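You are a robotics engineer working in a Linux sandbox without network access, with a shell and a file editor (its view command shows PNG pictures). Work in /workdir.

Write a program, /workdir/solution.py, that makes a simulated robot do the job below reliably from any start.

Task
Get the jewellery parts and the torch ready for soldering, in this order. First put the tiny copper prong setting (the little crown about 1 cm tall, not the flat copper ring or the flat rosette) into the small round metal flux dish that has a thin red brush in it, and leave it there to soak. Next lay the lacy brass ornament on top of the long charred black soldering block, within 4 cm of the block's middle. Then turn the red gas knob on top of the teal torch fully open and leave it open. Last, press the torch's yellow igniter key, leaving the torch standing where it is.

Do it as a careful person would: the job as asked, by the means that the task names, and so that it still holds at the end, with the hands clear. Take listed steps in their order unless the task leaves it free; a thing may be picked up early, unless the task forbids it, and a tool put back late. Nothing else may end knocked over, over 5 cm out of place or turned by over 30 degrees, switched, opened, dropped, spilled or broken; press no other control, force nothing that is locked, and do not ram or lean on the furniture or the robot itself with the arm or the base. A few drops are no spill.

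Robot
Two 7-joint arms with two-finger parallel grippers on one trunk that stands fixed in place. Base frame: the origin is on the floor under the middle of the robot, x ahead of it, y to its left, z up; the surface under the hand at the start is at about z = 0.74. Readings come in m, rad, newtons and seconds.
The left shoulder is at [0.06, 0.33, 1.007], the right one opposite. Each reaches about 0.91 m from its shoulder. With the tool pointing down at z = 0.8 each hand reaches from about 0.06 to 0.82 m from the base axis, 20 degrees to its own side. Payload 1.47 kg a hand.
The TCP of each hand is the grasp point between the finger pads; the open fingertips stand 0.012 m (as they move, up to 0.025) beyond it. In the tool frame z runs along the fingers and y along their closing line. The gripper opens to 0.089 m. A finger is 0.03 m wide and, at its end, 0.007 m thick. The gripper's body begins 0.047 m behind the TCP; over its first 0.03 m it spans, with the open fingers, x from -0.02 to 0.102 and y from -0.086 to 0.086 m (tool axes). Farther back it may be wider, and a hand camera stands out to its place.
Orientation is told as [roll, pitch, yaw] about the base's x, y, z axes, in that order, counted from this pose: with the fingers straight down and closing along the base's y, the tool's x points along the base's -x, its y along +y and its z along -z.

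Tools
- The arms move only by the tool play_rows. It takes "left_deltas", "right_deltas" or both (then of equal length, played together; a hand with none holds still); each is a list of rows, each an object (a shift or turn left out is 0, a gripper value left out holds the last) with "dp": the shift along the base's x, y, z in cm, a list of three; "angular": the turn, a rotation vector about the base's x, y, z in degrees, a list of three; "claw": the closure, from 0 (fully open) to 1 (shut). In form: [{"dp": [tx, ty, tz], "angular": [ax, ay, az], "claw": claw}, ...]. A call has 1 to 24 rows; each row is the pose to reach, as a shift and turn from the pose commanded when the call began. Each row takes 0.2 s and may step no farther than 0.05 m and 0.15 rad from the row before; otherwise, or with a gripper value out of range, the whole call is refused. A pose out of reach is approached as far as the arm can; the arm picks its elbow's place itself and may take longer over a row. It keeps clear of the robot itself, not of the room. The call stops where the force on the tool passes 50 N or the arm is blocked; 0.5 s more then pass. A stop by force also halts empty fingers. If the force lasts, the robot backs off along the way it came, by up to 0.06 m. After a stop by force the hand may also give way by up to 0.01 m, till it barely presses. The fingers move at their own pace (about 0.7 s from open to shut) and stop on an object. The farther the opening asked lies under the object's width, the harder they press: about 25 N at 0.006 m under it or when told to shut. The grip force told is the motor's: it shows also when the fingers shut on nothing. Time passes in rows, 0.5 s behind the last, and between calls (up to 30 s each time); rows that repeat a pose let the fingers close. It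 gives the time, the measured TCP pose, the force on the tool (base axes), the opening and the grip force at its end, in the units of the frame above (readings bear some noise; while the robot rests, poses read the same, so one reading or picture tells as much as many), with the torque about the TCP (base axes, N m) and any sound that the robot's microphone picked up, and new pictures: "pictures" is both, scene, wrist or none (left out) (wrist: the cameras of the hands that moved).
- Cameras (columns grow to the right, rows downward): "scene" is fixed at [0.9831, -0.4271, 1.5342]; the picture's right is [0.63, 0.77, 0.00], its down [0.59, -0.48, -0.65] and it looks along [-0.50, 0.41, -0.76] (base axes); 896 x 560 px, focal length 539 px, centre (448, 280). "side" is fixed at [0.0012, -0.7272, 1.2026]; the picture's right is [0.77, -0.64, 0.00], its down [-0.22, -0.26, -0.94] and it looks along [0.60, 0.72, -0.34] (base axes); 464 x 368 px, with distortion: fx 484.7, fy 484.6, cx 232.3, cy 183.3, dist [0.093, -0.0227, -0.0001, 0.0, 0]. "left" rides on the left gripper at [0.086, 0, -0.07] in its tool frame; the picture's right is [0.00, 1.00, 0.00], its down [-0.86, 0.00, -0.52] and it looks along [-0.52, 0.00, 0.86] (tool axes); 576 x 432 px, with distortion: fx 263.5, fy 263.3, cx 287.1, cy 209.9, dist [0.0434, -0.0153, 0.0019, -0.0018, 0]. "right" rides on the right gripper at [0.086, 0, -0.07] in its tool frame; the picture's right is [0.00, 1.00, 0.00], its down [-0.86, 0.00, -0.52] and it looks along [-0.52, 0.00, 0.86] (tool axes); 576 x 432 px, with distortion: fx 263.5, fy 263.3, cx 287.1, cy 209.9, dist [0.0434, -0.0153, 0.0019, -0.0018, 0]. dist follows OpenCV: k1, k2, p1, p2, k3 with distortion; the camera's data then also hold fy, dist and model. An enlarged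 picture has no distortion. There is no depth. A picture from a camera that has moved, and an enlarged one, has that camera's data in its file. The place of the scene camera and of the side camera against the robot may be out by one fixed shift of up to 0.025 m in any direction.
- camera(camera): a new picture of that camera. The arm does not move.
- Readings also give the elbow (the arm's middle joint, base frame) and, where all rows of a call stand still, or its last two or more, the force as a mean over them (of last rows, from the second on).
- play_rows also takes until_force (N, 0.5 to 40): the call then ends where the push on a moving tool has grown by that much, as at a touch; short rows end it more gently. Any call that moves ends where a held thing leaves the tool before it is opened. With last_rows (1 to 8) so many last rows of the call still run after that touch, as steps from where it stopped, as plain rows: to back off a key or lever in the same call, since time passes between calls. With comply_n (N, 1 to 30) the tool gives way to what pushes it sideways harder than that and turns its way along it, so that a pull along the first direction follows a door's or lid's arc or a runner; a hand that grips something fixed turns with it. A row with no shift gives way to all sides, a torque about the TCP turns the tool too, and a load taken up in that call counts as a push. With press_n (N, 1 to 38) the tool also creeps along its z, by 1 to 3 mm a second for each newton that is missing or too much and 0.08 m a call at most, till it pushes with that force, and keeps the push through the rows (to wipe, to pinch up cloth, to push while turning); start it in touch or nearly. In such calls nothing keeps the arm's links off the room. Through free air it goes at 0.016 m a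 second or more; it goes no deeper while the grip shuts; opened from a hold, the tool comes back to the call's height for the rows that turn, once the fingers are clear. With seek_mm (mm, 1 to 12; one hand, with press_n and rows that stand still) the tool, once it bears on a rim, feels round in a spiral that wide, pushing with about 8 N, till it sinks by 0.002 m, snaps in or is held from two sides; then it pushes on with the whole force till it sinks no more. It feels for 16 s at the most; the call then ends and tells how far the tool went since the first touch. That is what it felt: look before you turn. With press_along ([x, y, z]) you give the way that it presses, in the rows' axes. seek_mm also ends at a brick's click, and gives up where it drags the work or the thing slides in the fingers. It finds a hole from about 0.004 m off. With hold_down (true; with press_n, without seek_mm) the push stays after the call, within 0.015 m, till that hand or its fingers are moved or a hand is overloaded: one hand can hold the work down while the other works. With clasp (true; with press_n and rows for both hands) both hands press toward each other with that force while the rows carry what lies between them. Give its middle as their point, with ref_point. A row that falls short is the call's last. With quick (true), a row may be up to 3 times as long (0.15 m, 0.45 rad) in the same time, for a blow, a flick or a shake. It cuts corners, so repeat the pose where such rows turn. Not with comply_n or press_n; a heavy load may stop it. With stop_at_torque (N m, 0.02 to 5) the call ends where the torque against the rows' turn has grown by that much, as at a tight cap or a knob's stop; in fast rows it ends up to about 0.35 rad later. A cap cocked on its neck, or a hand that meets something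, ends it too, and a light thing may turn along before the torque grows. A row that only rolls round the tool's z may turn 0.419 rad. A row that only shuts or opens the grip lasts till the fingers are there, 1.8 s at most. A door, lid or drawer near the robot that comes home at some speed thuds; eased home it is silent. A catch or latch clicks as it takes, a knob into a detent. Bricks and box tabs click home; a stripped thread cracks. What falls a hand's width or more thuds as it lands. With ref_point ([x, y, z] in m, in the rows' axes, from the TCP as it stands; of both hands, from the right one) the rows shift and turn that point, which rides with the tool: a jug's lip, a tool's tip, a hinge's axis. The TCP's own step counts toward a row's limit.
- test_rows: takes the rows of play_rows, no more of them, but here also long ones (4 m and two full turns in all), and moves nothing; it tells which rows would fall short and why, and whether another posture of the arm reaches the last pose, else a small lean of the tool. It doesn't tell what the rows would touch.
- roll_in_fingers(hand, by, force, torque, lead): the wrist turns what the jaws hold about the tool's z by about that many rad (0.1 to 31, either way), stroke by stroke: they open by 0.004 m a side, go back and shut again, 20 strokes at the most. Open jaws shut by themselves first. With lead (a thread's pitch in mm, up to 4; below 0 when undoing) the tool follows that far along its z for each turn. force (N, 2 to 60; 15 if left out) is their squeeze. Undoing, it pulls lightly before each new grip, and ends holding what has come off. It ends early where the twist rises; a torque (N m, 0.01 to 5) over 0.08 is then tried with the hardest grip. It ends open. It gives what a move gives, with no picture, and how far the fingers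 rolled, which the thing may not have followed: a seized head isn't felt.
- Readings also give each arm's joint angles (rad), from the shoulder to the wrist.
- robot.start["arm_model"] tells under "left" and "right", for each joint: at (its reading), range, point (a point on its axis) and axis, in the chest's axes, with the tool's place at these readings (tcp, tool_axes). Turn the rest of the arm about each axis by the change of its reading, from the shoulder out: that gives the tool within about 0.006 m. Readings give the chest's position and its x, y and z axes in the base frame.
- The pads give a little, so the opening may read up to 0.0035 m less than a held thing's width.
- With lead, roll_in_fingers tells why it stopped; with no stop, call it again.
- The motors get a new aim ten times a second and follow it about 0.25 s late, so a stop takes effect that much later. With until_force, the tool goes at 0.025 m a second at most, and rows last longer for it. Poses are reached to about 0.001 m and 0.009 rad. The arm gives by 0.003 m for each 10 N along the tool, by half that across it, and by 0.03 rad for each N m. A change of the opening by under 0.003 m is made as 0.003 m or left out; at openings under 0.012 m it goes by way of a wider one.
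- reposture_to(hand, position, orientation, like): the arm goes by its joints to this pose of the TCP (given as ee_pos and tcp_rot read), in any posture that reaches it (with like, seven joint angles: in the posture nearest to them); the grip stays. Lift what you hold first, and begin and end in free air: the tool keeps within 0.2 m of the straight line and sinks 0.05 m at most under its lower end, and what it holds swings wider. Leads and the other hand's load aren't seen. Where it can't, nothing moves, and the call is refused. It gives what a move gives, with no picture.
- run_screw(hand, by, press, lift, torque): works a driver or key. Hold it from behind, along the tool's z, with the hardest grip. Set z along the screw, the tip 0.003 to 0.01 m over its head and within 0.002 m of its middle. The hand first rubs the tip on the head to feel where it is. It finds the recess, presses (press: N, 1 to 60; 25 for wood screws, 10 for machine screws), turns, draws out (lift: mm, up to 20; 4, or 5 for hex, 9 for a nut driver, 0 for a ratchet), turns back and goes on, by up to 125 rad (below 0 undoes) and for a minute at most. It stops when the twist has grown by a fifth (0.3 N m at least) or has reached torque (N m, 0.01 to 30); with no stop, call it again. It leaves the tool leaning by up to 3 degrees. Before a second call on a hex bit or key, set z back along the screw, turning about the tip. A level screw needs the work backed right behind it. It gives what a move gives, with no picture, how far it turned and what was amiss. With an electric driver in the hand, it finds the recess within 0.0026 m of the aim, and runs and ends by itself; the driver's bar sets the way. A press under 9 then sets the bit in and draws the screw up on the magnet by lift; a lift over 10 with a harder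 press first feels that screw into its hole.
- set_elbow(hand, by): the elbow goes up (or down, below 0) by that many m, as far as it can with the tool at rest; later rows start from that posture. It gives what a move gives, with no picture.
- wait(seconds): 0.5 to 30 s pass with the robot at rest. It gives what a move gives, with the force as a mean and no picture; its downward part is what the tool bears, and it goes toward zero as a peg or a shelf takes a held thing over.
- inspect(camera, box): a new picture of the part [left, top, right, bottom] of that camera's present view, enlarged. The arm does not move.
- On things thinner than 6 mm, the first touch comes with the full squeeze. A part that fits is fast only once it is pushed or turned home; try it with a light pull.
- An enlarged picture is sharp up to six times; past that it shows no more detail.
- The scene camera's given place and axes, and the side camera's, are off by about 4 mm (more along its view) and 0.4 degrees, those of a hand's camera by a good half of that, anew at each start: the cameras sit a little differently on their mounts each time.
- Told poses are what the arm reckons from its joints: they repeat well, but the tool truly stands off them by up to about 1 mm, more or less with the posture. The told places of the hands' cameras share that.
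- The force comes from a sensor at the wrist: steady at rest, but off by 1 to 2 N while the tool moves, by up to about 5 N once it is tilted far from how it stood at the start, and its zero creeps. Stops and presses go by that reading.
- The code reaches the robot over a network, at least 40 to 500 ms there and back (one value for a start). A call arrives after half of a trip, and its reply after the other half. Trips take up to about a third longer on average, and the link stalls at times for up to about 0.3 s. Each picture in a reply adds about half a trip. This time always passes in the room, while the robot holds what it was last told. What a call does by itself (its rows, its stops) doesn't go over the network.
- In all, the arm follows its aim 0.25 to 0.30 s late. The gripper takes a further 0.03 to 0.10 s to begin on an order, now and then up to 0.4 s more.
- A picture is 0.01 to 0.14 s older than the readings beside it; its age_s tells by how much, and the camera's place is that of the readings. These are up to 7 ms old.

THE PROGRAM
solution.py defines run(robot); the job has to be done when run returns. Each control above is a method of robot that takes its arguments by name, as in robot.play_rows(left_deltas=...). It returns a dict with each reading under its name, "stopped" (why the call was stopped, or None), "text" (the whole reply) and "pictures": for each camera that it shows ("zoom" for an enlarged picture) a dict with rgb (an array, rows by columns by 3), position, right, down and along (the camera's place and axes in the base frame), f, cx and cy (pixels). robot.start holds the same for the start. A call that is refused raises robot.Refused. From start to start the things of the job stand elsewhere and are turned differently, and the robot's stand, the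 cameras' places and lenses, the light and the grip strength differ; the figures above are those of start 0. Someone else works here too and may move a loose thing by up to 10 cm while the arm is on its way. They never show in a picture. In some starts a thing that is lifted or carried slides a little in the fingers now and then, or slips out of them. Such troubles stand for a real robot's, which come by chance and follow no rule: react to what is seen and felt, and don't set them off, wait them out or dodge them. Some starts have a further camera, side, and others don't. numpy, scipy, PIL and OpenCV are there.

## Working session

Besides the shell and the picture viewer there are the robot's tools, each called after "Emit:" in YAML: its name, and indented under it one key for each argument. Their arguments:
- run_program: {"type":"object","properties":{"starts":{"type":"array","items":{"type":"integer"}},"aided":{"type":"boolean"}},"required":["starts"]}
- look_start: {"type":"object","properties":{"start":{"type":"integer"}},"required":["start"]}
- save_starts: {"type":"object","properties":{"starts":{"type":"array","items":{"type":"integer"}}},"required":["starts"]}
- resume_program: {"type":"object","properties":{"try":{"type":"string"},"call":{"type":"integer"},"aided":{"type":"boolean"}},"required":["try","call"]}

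Start 0 reads:
time: 0.0
left_ee_pos: [0.4419, 0.1379, 1.0535]
left_tcp_rot: [0.0, 0.0, 0.0]
left_contact_force: [0.0, 0.0, 0.0]
left_moment: [0.0, 0.0, 0.0]
left_grip_width: 0.0888
left_grip_force: 0.1
left_joint angles: [1.169, -0.223, -0.63, 1.981, -0.134, 1.344, -2.56]
left_elbow: [0.0792, 0.3638, 1.3019]
right_ee_pos: [0.3679, -0.1346, 1.1205]
right_tcp_rot: [0.0, 0.0, -0.002]
right_contact_force: [0.0, 0.0, 0.0]
right_moment: [0.0, 0.0, 0.0]
right_grip_width: 0.0888
right_grip_force: 0.2
right_joint angles: [1.014, -0.394, -0.344, 1.962, -0.129, 1.555, -2.443]
right_elbow: [0.0391, -0.396, 1.2958]
chest position: [0.0, 0.0, 1.0071]
chest axes: [[1.0, -0.0002, 0.0], [0.0002, 1.0, 0.0], [0.0, 0.0, 1.0]]
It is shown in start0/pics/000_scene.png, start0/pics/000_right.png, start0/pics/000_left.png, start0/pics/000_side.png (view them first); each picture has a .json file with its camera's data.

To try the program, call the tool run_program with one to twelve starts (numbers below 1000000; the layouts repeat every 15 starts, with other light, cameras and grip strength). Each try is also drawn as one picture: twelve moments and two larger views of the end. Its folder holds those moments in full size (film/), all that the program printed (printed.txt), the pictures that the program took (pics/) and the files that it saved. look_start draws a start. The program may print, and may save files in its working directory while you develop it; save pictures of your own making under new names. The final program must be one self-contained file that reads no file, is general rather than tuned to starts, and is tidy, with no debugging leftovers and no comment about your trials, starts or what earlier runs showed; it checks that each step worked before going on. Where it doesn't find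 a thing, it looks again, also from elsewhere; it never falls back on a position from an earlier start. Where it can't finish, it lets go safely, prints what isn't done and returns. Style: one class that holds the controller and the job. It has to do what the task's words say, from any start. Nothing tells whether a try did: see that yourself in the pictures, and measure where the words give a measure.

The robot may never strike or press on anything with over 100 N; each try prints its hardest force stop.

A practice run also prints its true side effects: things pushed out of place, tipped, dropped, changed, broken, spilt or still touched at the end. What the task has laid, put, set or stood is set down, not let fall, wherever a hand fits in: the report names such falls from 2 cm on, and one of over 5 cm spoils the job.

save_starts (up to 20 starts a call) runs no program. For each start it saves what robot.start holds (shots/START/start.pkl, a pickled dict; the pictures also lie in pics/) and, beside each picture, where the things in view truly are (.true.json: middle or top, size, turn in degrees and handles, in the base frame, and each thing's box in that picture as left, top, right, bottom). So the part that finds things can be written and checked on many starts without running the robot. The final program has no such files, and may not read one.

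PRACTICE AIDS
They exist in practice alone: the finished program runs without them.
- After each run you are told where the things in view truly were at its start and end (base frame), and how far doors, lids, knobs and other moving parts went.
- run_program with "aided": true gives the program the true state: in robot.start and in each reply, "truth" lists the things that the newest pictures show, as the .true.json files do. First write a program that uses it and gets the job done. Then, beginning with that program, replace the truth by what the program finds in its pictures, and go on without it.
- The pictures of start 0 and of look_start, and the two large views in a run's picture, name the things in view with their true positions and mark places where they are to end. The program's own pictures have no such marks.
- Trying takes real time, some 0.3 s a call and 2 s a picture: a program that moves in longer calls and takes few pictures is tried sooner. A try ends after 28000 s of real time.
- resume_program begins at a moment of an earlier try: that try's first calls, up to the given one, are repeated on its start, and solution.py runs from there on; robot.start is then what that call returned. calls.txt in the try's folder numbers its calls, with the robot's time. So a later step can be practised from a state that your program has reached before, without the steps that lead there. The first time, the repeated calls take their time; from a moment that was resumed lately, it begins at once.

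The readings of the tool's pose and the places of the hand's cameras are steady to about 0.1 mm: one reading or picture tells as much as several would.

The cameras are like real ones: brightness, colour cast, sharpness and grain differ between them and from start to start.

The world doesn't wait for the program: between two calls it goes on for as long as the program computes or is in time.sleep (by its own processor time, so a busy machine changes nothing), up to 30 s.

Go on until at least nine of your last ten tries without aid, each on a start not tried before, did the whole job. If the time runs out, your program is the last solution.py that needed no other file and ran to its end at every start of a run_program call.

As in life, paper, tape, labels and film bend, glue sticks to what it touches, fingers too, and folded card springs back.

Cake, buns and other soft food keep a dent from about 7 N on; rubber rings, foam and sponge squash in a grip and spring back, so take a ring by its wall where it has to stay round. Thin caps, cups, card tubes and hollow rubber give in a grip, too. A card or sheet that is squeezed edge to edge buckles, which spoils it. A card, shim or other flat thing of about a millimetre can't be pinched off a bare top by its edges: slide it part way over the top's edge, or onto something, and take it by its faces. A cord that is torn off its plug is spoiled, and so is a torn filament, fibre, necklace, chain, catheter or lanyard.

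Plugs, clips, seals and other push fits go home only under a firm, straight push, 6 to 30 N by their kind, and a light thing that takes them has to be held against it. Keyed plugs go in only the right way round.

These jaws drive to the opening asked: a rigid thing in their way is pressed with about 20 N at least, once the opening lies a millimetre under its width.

```bash
cd /workdir; ls -laR . | head -50; cat start0/pics/*.json; nproc; free -g; python3 -c "import cv2, numpy, scipy; print(cv2.__version__, numpy.__version__, scipy.__version__)"; pip list 2>/dev/null
```

```text
.:
total 16
drwxr-xr-x  4 agent agent 4096 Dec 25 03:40 .
drwxr-xr-x 22 root  root  4096 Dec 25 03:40 ..
drwxr-xr-x  2 agent agent 4096 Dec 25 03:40 pics
drwxr-xr-x  3 agent agent 4096 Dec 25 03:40 start0

./pics:
total 8
drwxr-xr-x 2 agent agent 4096 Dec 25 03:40 .
drwxr-xr-x 4 agent agent 4096 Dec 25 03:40 ..

./start0:
total 12
drwxr-xr-x 3 agent agent 4096 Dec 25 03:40 .
drwxr-xr-x 4 agent agent 4096 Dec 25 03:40 ..
drwxr-xr-x 2 agent agent 4096 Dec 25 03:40 pics

./start0/pics:
total 1796
drwxr-xr-x 2 agent agent   4096 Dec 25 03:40 .
drwxr-xr-x 3 agent agent   4096 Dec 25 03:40 ..
-rw-r--r-- 1 agent agent    275 Jan  1  1970 000_left.json
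-rw-r--r-- 1 agent agent 400803 Jan  1  1970 000_left.png
-rw-r--r-- 1 agent agent    276 Jan  1  1970 000_right.json
-rw-r--r-- 1 agent agent 369133 Jan  1  1970 000_right.png
-rw-r--r-- 1 agent agent    196 Jan  1  1970 000_scene.json
-rw-r--r-- 1 agent agent 774010 Jan  1  1970 000_scene.png
-rw-r--r-- 1 agent agent    272 Jan  1  1970 000_side.json
-rw-r--r-- 1 agent agent 264218 Jan  1  1970 000_side.png
{"position": [0.3565, 0.1375, 1.1223], "right": [0.0015, 1.0, 0.0002], "down": [0.8556, -0.0014, 0.5178], "along": [0.5178, -0.0005, -0.8556], "f": 263.5, "cx": 287.1, "cy": 209.9, "fy": 263.3, "dist": [0.0434, -0.0153, 0.0019, -0.0018, 0], "model": "radial", "age_s": 0.119}{"position": [0.2817, -0.1331, 1.1909], "right": [0.003, 1.0, -0.0008], "down": [0.8559, -0.0021, 0.5171], "along": [0.5171, -0.0023, -0.8559], "f": 263.5, "cx": 287.1, "cy": 209.9, "fy": 263.3, "dist": [0.0434, -0.0153, 0.0019, -0.0018, 0], "model": "radial", "age_s": 0.109}{"position": [0.9831, -0.4271, 1.5342], "right": [0.632, 0.7749, 0.0], "down": [0.5915, -0.4824, -0.646], "along": [-0.5007, 0.4083, -0.7633], "f": 539.3, "cx": 448.0, "cy": 280.0, "age_s": 0.113}{"position": [0.0012, -0.7272, 1.2026], "right": [0.7687, -0.6397, 0.0], "down": [-0.2183, -0.2623, -0.94], "along": [0.6013, 0.7225, -0.3413], "f": 484.7, "cx": 232.3, "cy": 183.3, "fy": 484.6, "dist": [0.093, -0.0227, -0.0001, 0.0, 0], "model": "radial", "age_s": 0.122}2
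               total        used        free      shared  buff/cache   available
Mem:               3           0           3           0           0           3
Swap:              0           0           0
4.12.0 2.3.5 1.16.1
```

View /workdir/start0/pics/000_scene.png

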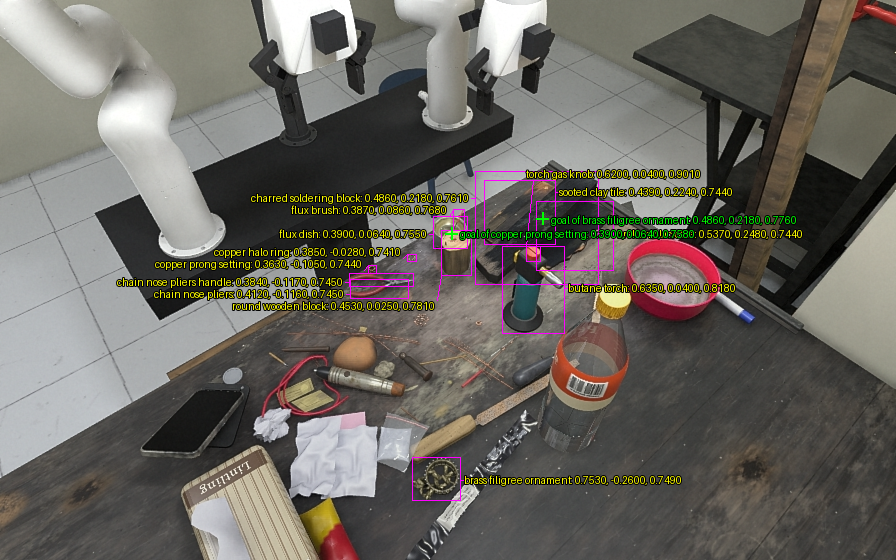

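View /workdir/start0/pics/000_right.png

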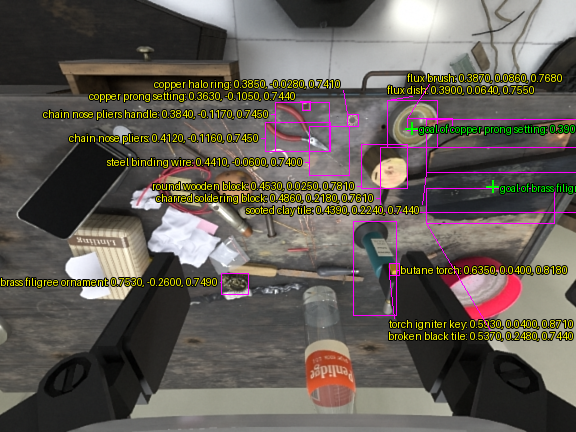

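View /workdir/start0/pics/000_left.png

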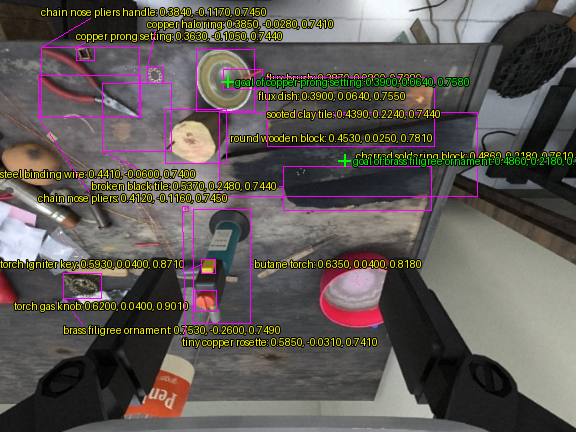

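View /workdir/start0/pics/000_side.png

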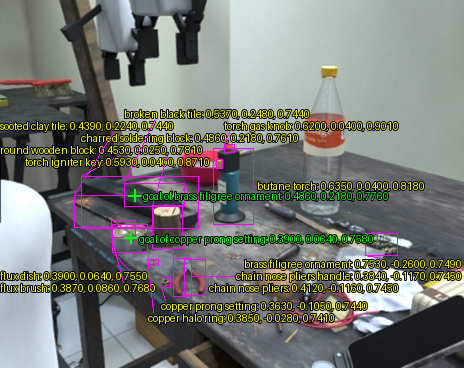

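Emit:
save_starts:
  starts: [0,1,2,3,4,5,6,7,8,9,10,11,12,13,14,15,16,17,18,19]

```text
shots/0: start.pkl, pics/000_scene.true.json, pics/000_right.true.json, pics/000_left.true.json, pics/000_side.true.json
shots/1: start.pkl, pics/000_scene.true.json, pics/000_right.true.json, pics/000_left.true.json, pics/000_side.true.json
shots/2: start.pkl, pics/000_scene.true.json, pics/000_right.true.json, pics/000_left.true.json, pics/000_side.true.json
shots/3: start.pkl, pics/000_scene.true.json, pics/000_right.true.json, pics/000_left.true.json, pics/000_side.true.json
shots/4: start.pkl, pics/000_scene.true.json, pics/000_right.true.json, pics/000_left.true.json, pics/000_side.true.json
shots/5: start.pkl, pics/000_scene.true.json, pics/000_right.true.json, pics/000_left.true.json, pics/000_side.true.json
shots/6: start.pkl, pics/000_scene.true.json, pics/000_right.true.json, pics/000_left.true.json, pics/000_side.true.json
shots/7: start.pkl, pics/000_scene.true.json, pics/000_right.true.json, pics/000_left.true.json, pics/000_side.true.json
shots/8: start.pkl, pics/000_scene.true.json, pics/000_right.true.json, pics/000_left.true.json, pics/000_side.true.json
shots/9: start.pkl, pics/000_scene.true.json, pics/000_right.true.json, pics/000_left.true.json, pics/000_side.true.json
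shots/10: start.pkl, pics/000_scene.true.json, pics/000_right.true.json, pics/000_left.true.json, pics/000_side.true.json
shots/11: start.pkl, pics/000_scene.true.json, pics/000_right.true.json, pics/000_left.true.json, pics/000_side.true.json
shots/12: start.pkl, pics/000_scene.true.json, pics/000_right.true.json, pics/000_left.true.json, pics/000_side.true.json
shots/13: start.pkl, pics/000_scene.true.json, pics/000_right.true.json, pics/000_left.true.json, pics/000_side.true.json
shots/14: start.pkl, pics/000_scene.true.json, pics/000_right.true.json, pics/000_left.true.json, pics/000_side.true.json
shots/15: start.pkl, pics/000_scene.true.json, pics/000_right.true.json, pics/000_left.true.json, pics/000_side.true.json
shots/16: start.pkl, pics/000_scene.true.json, pics/000_right.true.json, pics/000_left.true.json, pics/000_side.true.json
shots/17: start.pkl, pics/000_scene.true.json, pics/000_right.true.json, pics/000_left.true.json, pics/000_side.true.json
shots/18: start.pkl, pics/000_scene.true.json, pics/000_right.true.json, pics/000_left.true.json, pics/000_side.true.json
shots/19: start.pkl, pics/000_scene.true.json, pics/000_right.true.json, pics/000_left.true.json, pics/000_side.true.json
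```

```bash
cd /workdir; ls shots/0 shots/0/pics; cat shots/0/pics/000_scene.true.json; echo; python3 -c "
import pickle
s=pickle.load(open('shots/0/start.pkl','rb'))
for k,v in s.items():
    if k=='pictures':
        for c,p in v.items(): print(c,{a:(b.shape if a=='rgb' else b) for a,b in p.items()})
    else: print(k,repr(v))
"
```

```text
shots/0:
pics
start.pkl

shots/0/pics:
000_left.json
000_left.png
000_left.true.json
000_right.json
000_right.png
000_right.true.json
000_scene.json
000_scene.png
000_scene.true.json
000_side.json
000_side.png
000_side.true.json
{"time_s": 0.0, "things": [{"name": "copper prong setting", "centre": [0.363, -0.105, 0.744], "size": [0.011, 0.011, 0.009], "yaw": -175.0, "tilt": 0, "foot_top_z": [0.74, 0.749], "box": [368, 265, 376, 273]}, {"name": "flux dish", "centre": [0.39, 0.064, 0.755], "size": [0.066, 0.066, 0.03], "yaw": -90.0, "tilt": 0, "foot_top_z": [0.74, 0.77], "box": [433, 216, 467, 248]}, {"name": "brass filigree ornament", "centre": [0.753, -0.26, 0.749], "size": [0.064, 0.049, 0.018], "yaw": -98.0, "tilt": 0, "foot_top_z": [0.74, 0.758], "box": [412, 457, 460, 500]}, {"name": "charred soldering block", "centre": [0.486, 0.218, 0.761], "size": [0.353, 0.117, 0.025], "yaw": -90.0, "tilt": 0, "foot_top_z": [0.749, 0.774], "box": [475, 171, 598, 284]}, {"name": "torch gas knob", "centre": [0.62, 0.04, 0.901], "handles": [[0.62, 0.04, 0.902]], "moves": "turns", "axis": [0.0, 0.0, 1.0], "pivot": [0.62, 0.04, 0.896], "now": 0.0, "shut_open": [0.0, 120.0], "box": [526, 246, 540, 261]}, {"name": "torch igniter key", "centre": [0.593, 0.04, 0.871], "handles": [[0.589, 0.04, 0.871]], "moves": "slides", "axis": [1.0, 0.0, 0.0], "now": -0.0, "shut_open": [0.0, 0.005]}, {"name": "flux brush", "centre": [0.387, 0.086, 0.768], "size":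 [0.052, 0.024, 0.025], "yaw": -91.0, "tilt": 4, "foot_top_z": [0.754, 0.782], "box": [453, 209, 464, 230]}, {"name": "round wooden block", "centre": [0.453, 0.025, 0.781], "size": [0.056, 0.053, 0.082], "yaw": -90.0, "tilt": 0, "foot_top_z": [0.74, 0.822], "box": [441, 230, 471, 275]}, {"name": "butane torch", "centre": [0.635, 0.04, 0.818], "size": [0.072, 0.098, 0.156], "yaw": -90.0, "tilt": 0, "foot_top_z": [0.74, 0.896], "box": [502, 246, 564, 333]}, {"name": "sooted clay tile", "centre": [0.439, 0.224, 0.744], "size": [0.224, 0.105, 0.009], "yaw": -90.0, "tilt": 0, "foot_top_z": [0.74, 0.749], "box": [484, 180, 555, 244]}, {"name": "broken black tile", "centre": [0.537, 0.248, 0.744], "size": [0.238, 0.096, 0.009], "yaw": -90.0, "tilt": 0, "foot_top_z": [0.74, 0.749], "box": [536, 201, 613, 270]}, {"name": "copper halo ring", "centre": [0.385, -0.028, 0.741], "size": [0.018, 0.018, 0.002], "yaw": -90.0, "tilt": 0, "foot_top_z": [0.74, 0.742], "box": [407, 254, 416, 261]}, {"name": "steel binding wire", "centre": [0.441, -0.06, 0.74], "size": [0.077, 0.09, 0.001], "yaw": -90.0, "tilt": 0, "foot_top_z": [0.74, 0.741]}, {"name": "chain nose pliers handle", "centre": [0.384, -0.117, 0.745], "moves": "turns", "axis": [0.0, 0.0, -1.0], "pivot": [0.417, -0.094, 0.745], "now": 0.0, "shut_open": [0.0, 35.0], "box": [349, 273, 413, 286]}, {"name": "chain nose pliers", "centre": [0.412, -0.116, 0.745], "size": [0.109, 0.048, 0.01], "yaw": -90.0, "tilt": 0, "foot_top_z": [0.74, 0.75], "box": [350, 279, 408, 298]}, {"name": "tiny copper rosette", "centre": [0.585, -0.031, 0.741], "size": [0.009, 0.009, 0.002], "yaw": -90.0, "tilt": 0, "foot_top_z": [0.74, 0.742]}]}
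stopped None
text 'time: 0.0\nleft_ee_pos: [0.4419, 0.1379, 1.0535]\nleft_tcp_rot: [0.0, 0.0, 0.0]\nleft_contact_force: [0.0, 0.0, 0.0]\nleft_moment: [0.0, 0.0, 0.0]\nleft_grip_width: 0.0888\nleft_grip_force: 0.1\nleft_joint angles: [1.169, -0.223, -0.63, 1.981, -0.134, 1.344, -2.56]\nleft_elbow: [0.0792, 0.3638, 1.3019]\nright_ee_pos: [0.3679, -0.1346, 1.1205]\nright_tcp_rot: [0.0, 0.0, -0.002]\nright_contact_force: [0.0, 0.0, 0.0]\nright_moment: [0.0, 0.0, 0.0]\nright_grip_width: 0.0888\nright_grip_force: 0.2\nright_joint angles: [1.014, -0.394, -0.344, 1.962, -0.129, 1.555, -2.443]\nright_elbow: [0.0391, -0.396, 1.2958]\nchest position: [0.0, 0.0, 1.0071]\nchest axes: [[1.0, -0.0002, 0.0], [0.0002, 1.0, 0.0], [0.0, 0.0, 1.0]]'
time 0.0
left_ee_pos [0.4419, 0.1379, 1.0535]
left_tcp_rot [0.0, 0.0, 0.0]
left_contact_force [0.0, 0.0, 0.0]
left_moment [0.0, 0.0, 0.0]
left_grip_width 0.0888
left_grip_force 0.1
left_joint angles [1.169, -0.223, -0.63, 1.981, -0.134, 1.344, -2.56]
left_elbow [0.0792, 0.3638, 1.3019]
right_ee_pos [0.3679, -0.1346, 1.1205]
right_tcp_rot [0.0, 0.0, -0.002]
right_contact_force [0.0, 0.0, 0.0]
right_moment [0.0, 0.0, 0.0]
right_grip_width 0.0888
right_grip_force 0.2
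right_joint angles [1.014, -0.394, -0.344, 1.962, -0.129, 1.555, -2.443]
right_elbow [0.0391, -0.396, 1.2958]
chest position [0.0, 0.0, 1.0071]
chest axes [[1.0, -0.0002, 0.0], [0.0002, 1.0, 0.0], [0.0, 0.0, 1.0]]
scene {'position': array([ 0.9831, -0.4271,  1.5342]), 'right': array([0.632 , 0.7749, 0.    ]), 'down': array([ 0.5915, -0.4824, -0.646 ]), 'along': array([-0.5007,  0.4083, -0.7633]), 'f': 539.3, 'cx': 448.0, 'cy': 280.0, 'age_s': 0.113, 'rgb': (560, 896, 3)}
right {'position': array([ 0.2817, -0.1331,  1.1909]), 'right': array([ 3.e-03,  1.e+00, -8.e-04]), 'down': array([ 0.8559, -0.0021,  0.5171]), 'along': array([ 0.5171, -0.0023, -0.8559]), 'f': 263.5, 'cx': 287.1, 'cy': 209.9, 'fy': 263.3, 'dist': array([ 0.0434, -0.0153,  0.0019, -0.0018,  0.    ]), 'model': 'radial', 'age_s': 0.109, 'rgb': (432, 576, 3)}
left {'position': array([0.3565, 0.1375, 1.1223]), 'right': array([1.5e-03, 1.0e+00, 2.0e-04]), 'down': array([ 0.8556, -0.0014,  0.5178]), 'along': array([ 5.178e-01, -5.000e-04, -8.556e-01]), 'f': 263.5, 'cx': 287.1, 'cy': 209.9, 'fy': 263.3, 'dist': array([ 0.0434, -0.0153,  0.0019, -0.0018,  0.    ]), 'model': 'radial', 'age_s': 0.119, 'rgb': (432, 576, 3)}
side {'position': array([ 1.2000e-03, -7.2720e-01,  1.2026e+00]), 'right': array([ 0.7687, -0.6397,  0.    ]), 'down': array([-0.2183, -0.2623, -0.94  ]), 'along': array([ 0.6013,  0.7225, -0.3413]), 'f': 484.7, 'cx': 232.3, 'cy': 183.3, 'fy': 484.6, 'dist': array([ 0.093 , -0.0227, -0.0001,  0.    ,  0.    ]), 'model': 'radial', 'age_s': 0.122, 'rgb': (368, 464, 3)}
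arm_model {'left': {'at': [1.1685, -0.22393, -0.62971, 1.98112, -0.13509, 1.34425, -2.5604], 'range': [[-3.05433, 3.05433], [-2.02458, 2.05949], [-3.05433, 3.05433], [-0.05236, 3.15905], [-3.05433, 3.05433], [-1.65806, 3.10669], [-3.05433, 3.05433]], 'point': [[0.06, 0.33, 0.0], [0.06, 0.33, 0.0], [0.0345, 0.3899, 0.2857], [0.0792, 0.3639, 0.2951], [0.3783, 0.1799, 0.2931], [0.3783, 0.1799, 0.2931], [0.4418, 0.1382, 0.1961]], 'axis': [[0.0, 0.0, -1.0], [0.9202, 0.3915, 0.0], [0.0869, -0.2043, -0.975], [0.5189, 0.8448, -0.1308], [-0.8145, 0.535, 0.2245], [0.5491, 0.8358, 0.0004], [-0.0003, -0.0003, 1.0]], 'slides': [False, False, False, False, False, False, False], 'tcp': [0.4419, 0.1382, 0.0463], 'tool_axes': [[-1.0, 0.0, -0.0003], [0.0, 1.0, 0.0003], [0.0003, 0.0003, -1.0]]}, 'right': {'at': [1.01351, -0.39444, -0.34331, 1.96175, -0.12968, 1.55456, -2.44329], 'range': [[-3.05433, 3.05433], [-2.02458, 2.05949], [-3.05433, 3.05433], [-0.05236, 3.15905], [-3.05433, 3.05433], [-1.65806, 3.10669], [-3.05433, 3.05433]], 'point': [[0.06, -0.33, 0.0], [0.06, -0.33, 0.0], [0.0004, -0.4256, 0.2705], [0.0396, -0.3962, 0.2895], [0.3096, -0.1832, 0.3605], [0.3096, -0.1832, 0.3605], [0.3678, -0.1345, 0.2634]], 'axis': [[0.0, 0.0, 1.0], [-0.8487, 0.5289, 0.0], [-0.2033, -0.3262, 0.9232], [-0.6348, 0.7618, 0.1294], [0.7667, 0.6418, -0.0171], [-0.6419, 0.7668, 0.0], [-0.0007, -0.0006, -1.0]], 'slides': [False, False, False, False, False, False, False], 'tcp': [0.3677, -0.1346, 0.1136], 'tool_axes': [[-1.0, 0.0013, 0.0007], [0.0013, 1.0, -0.0006], [-0.0007, -0.0006, -1.0]]}}
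```

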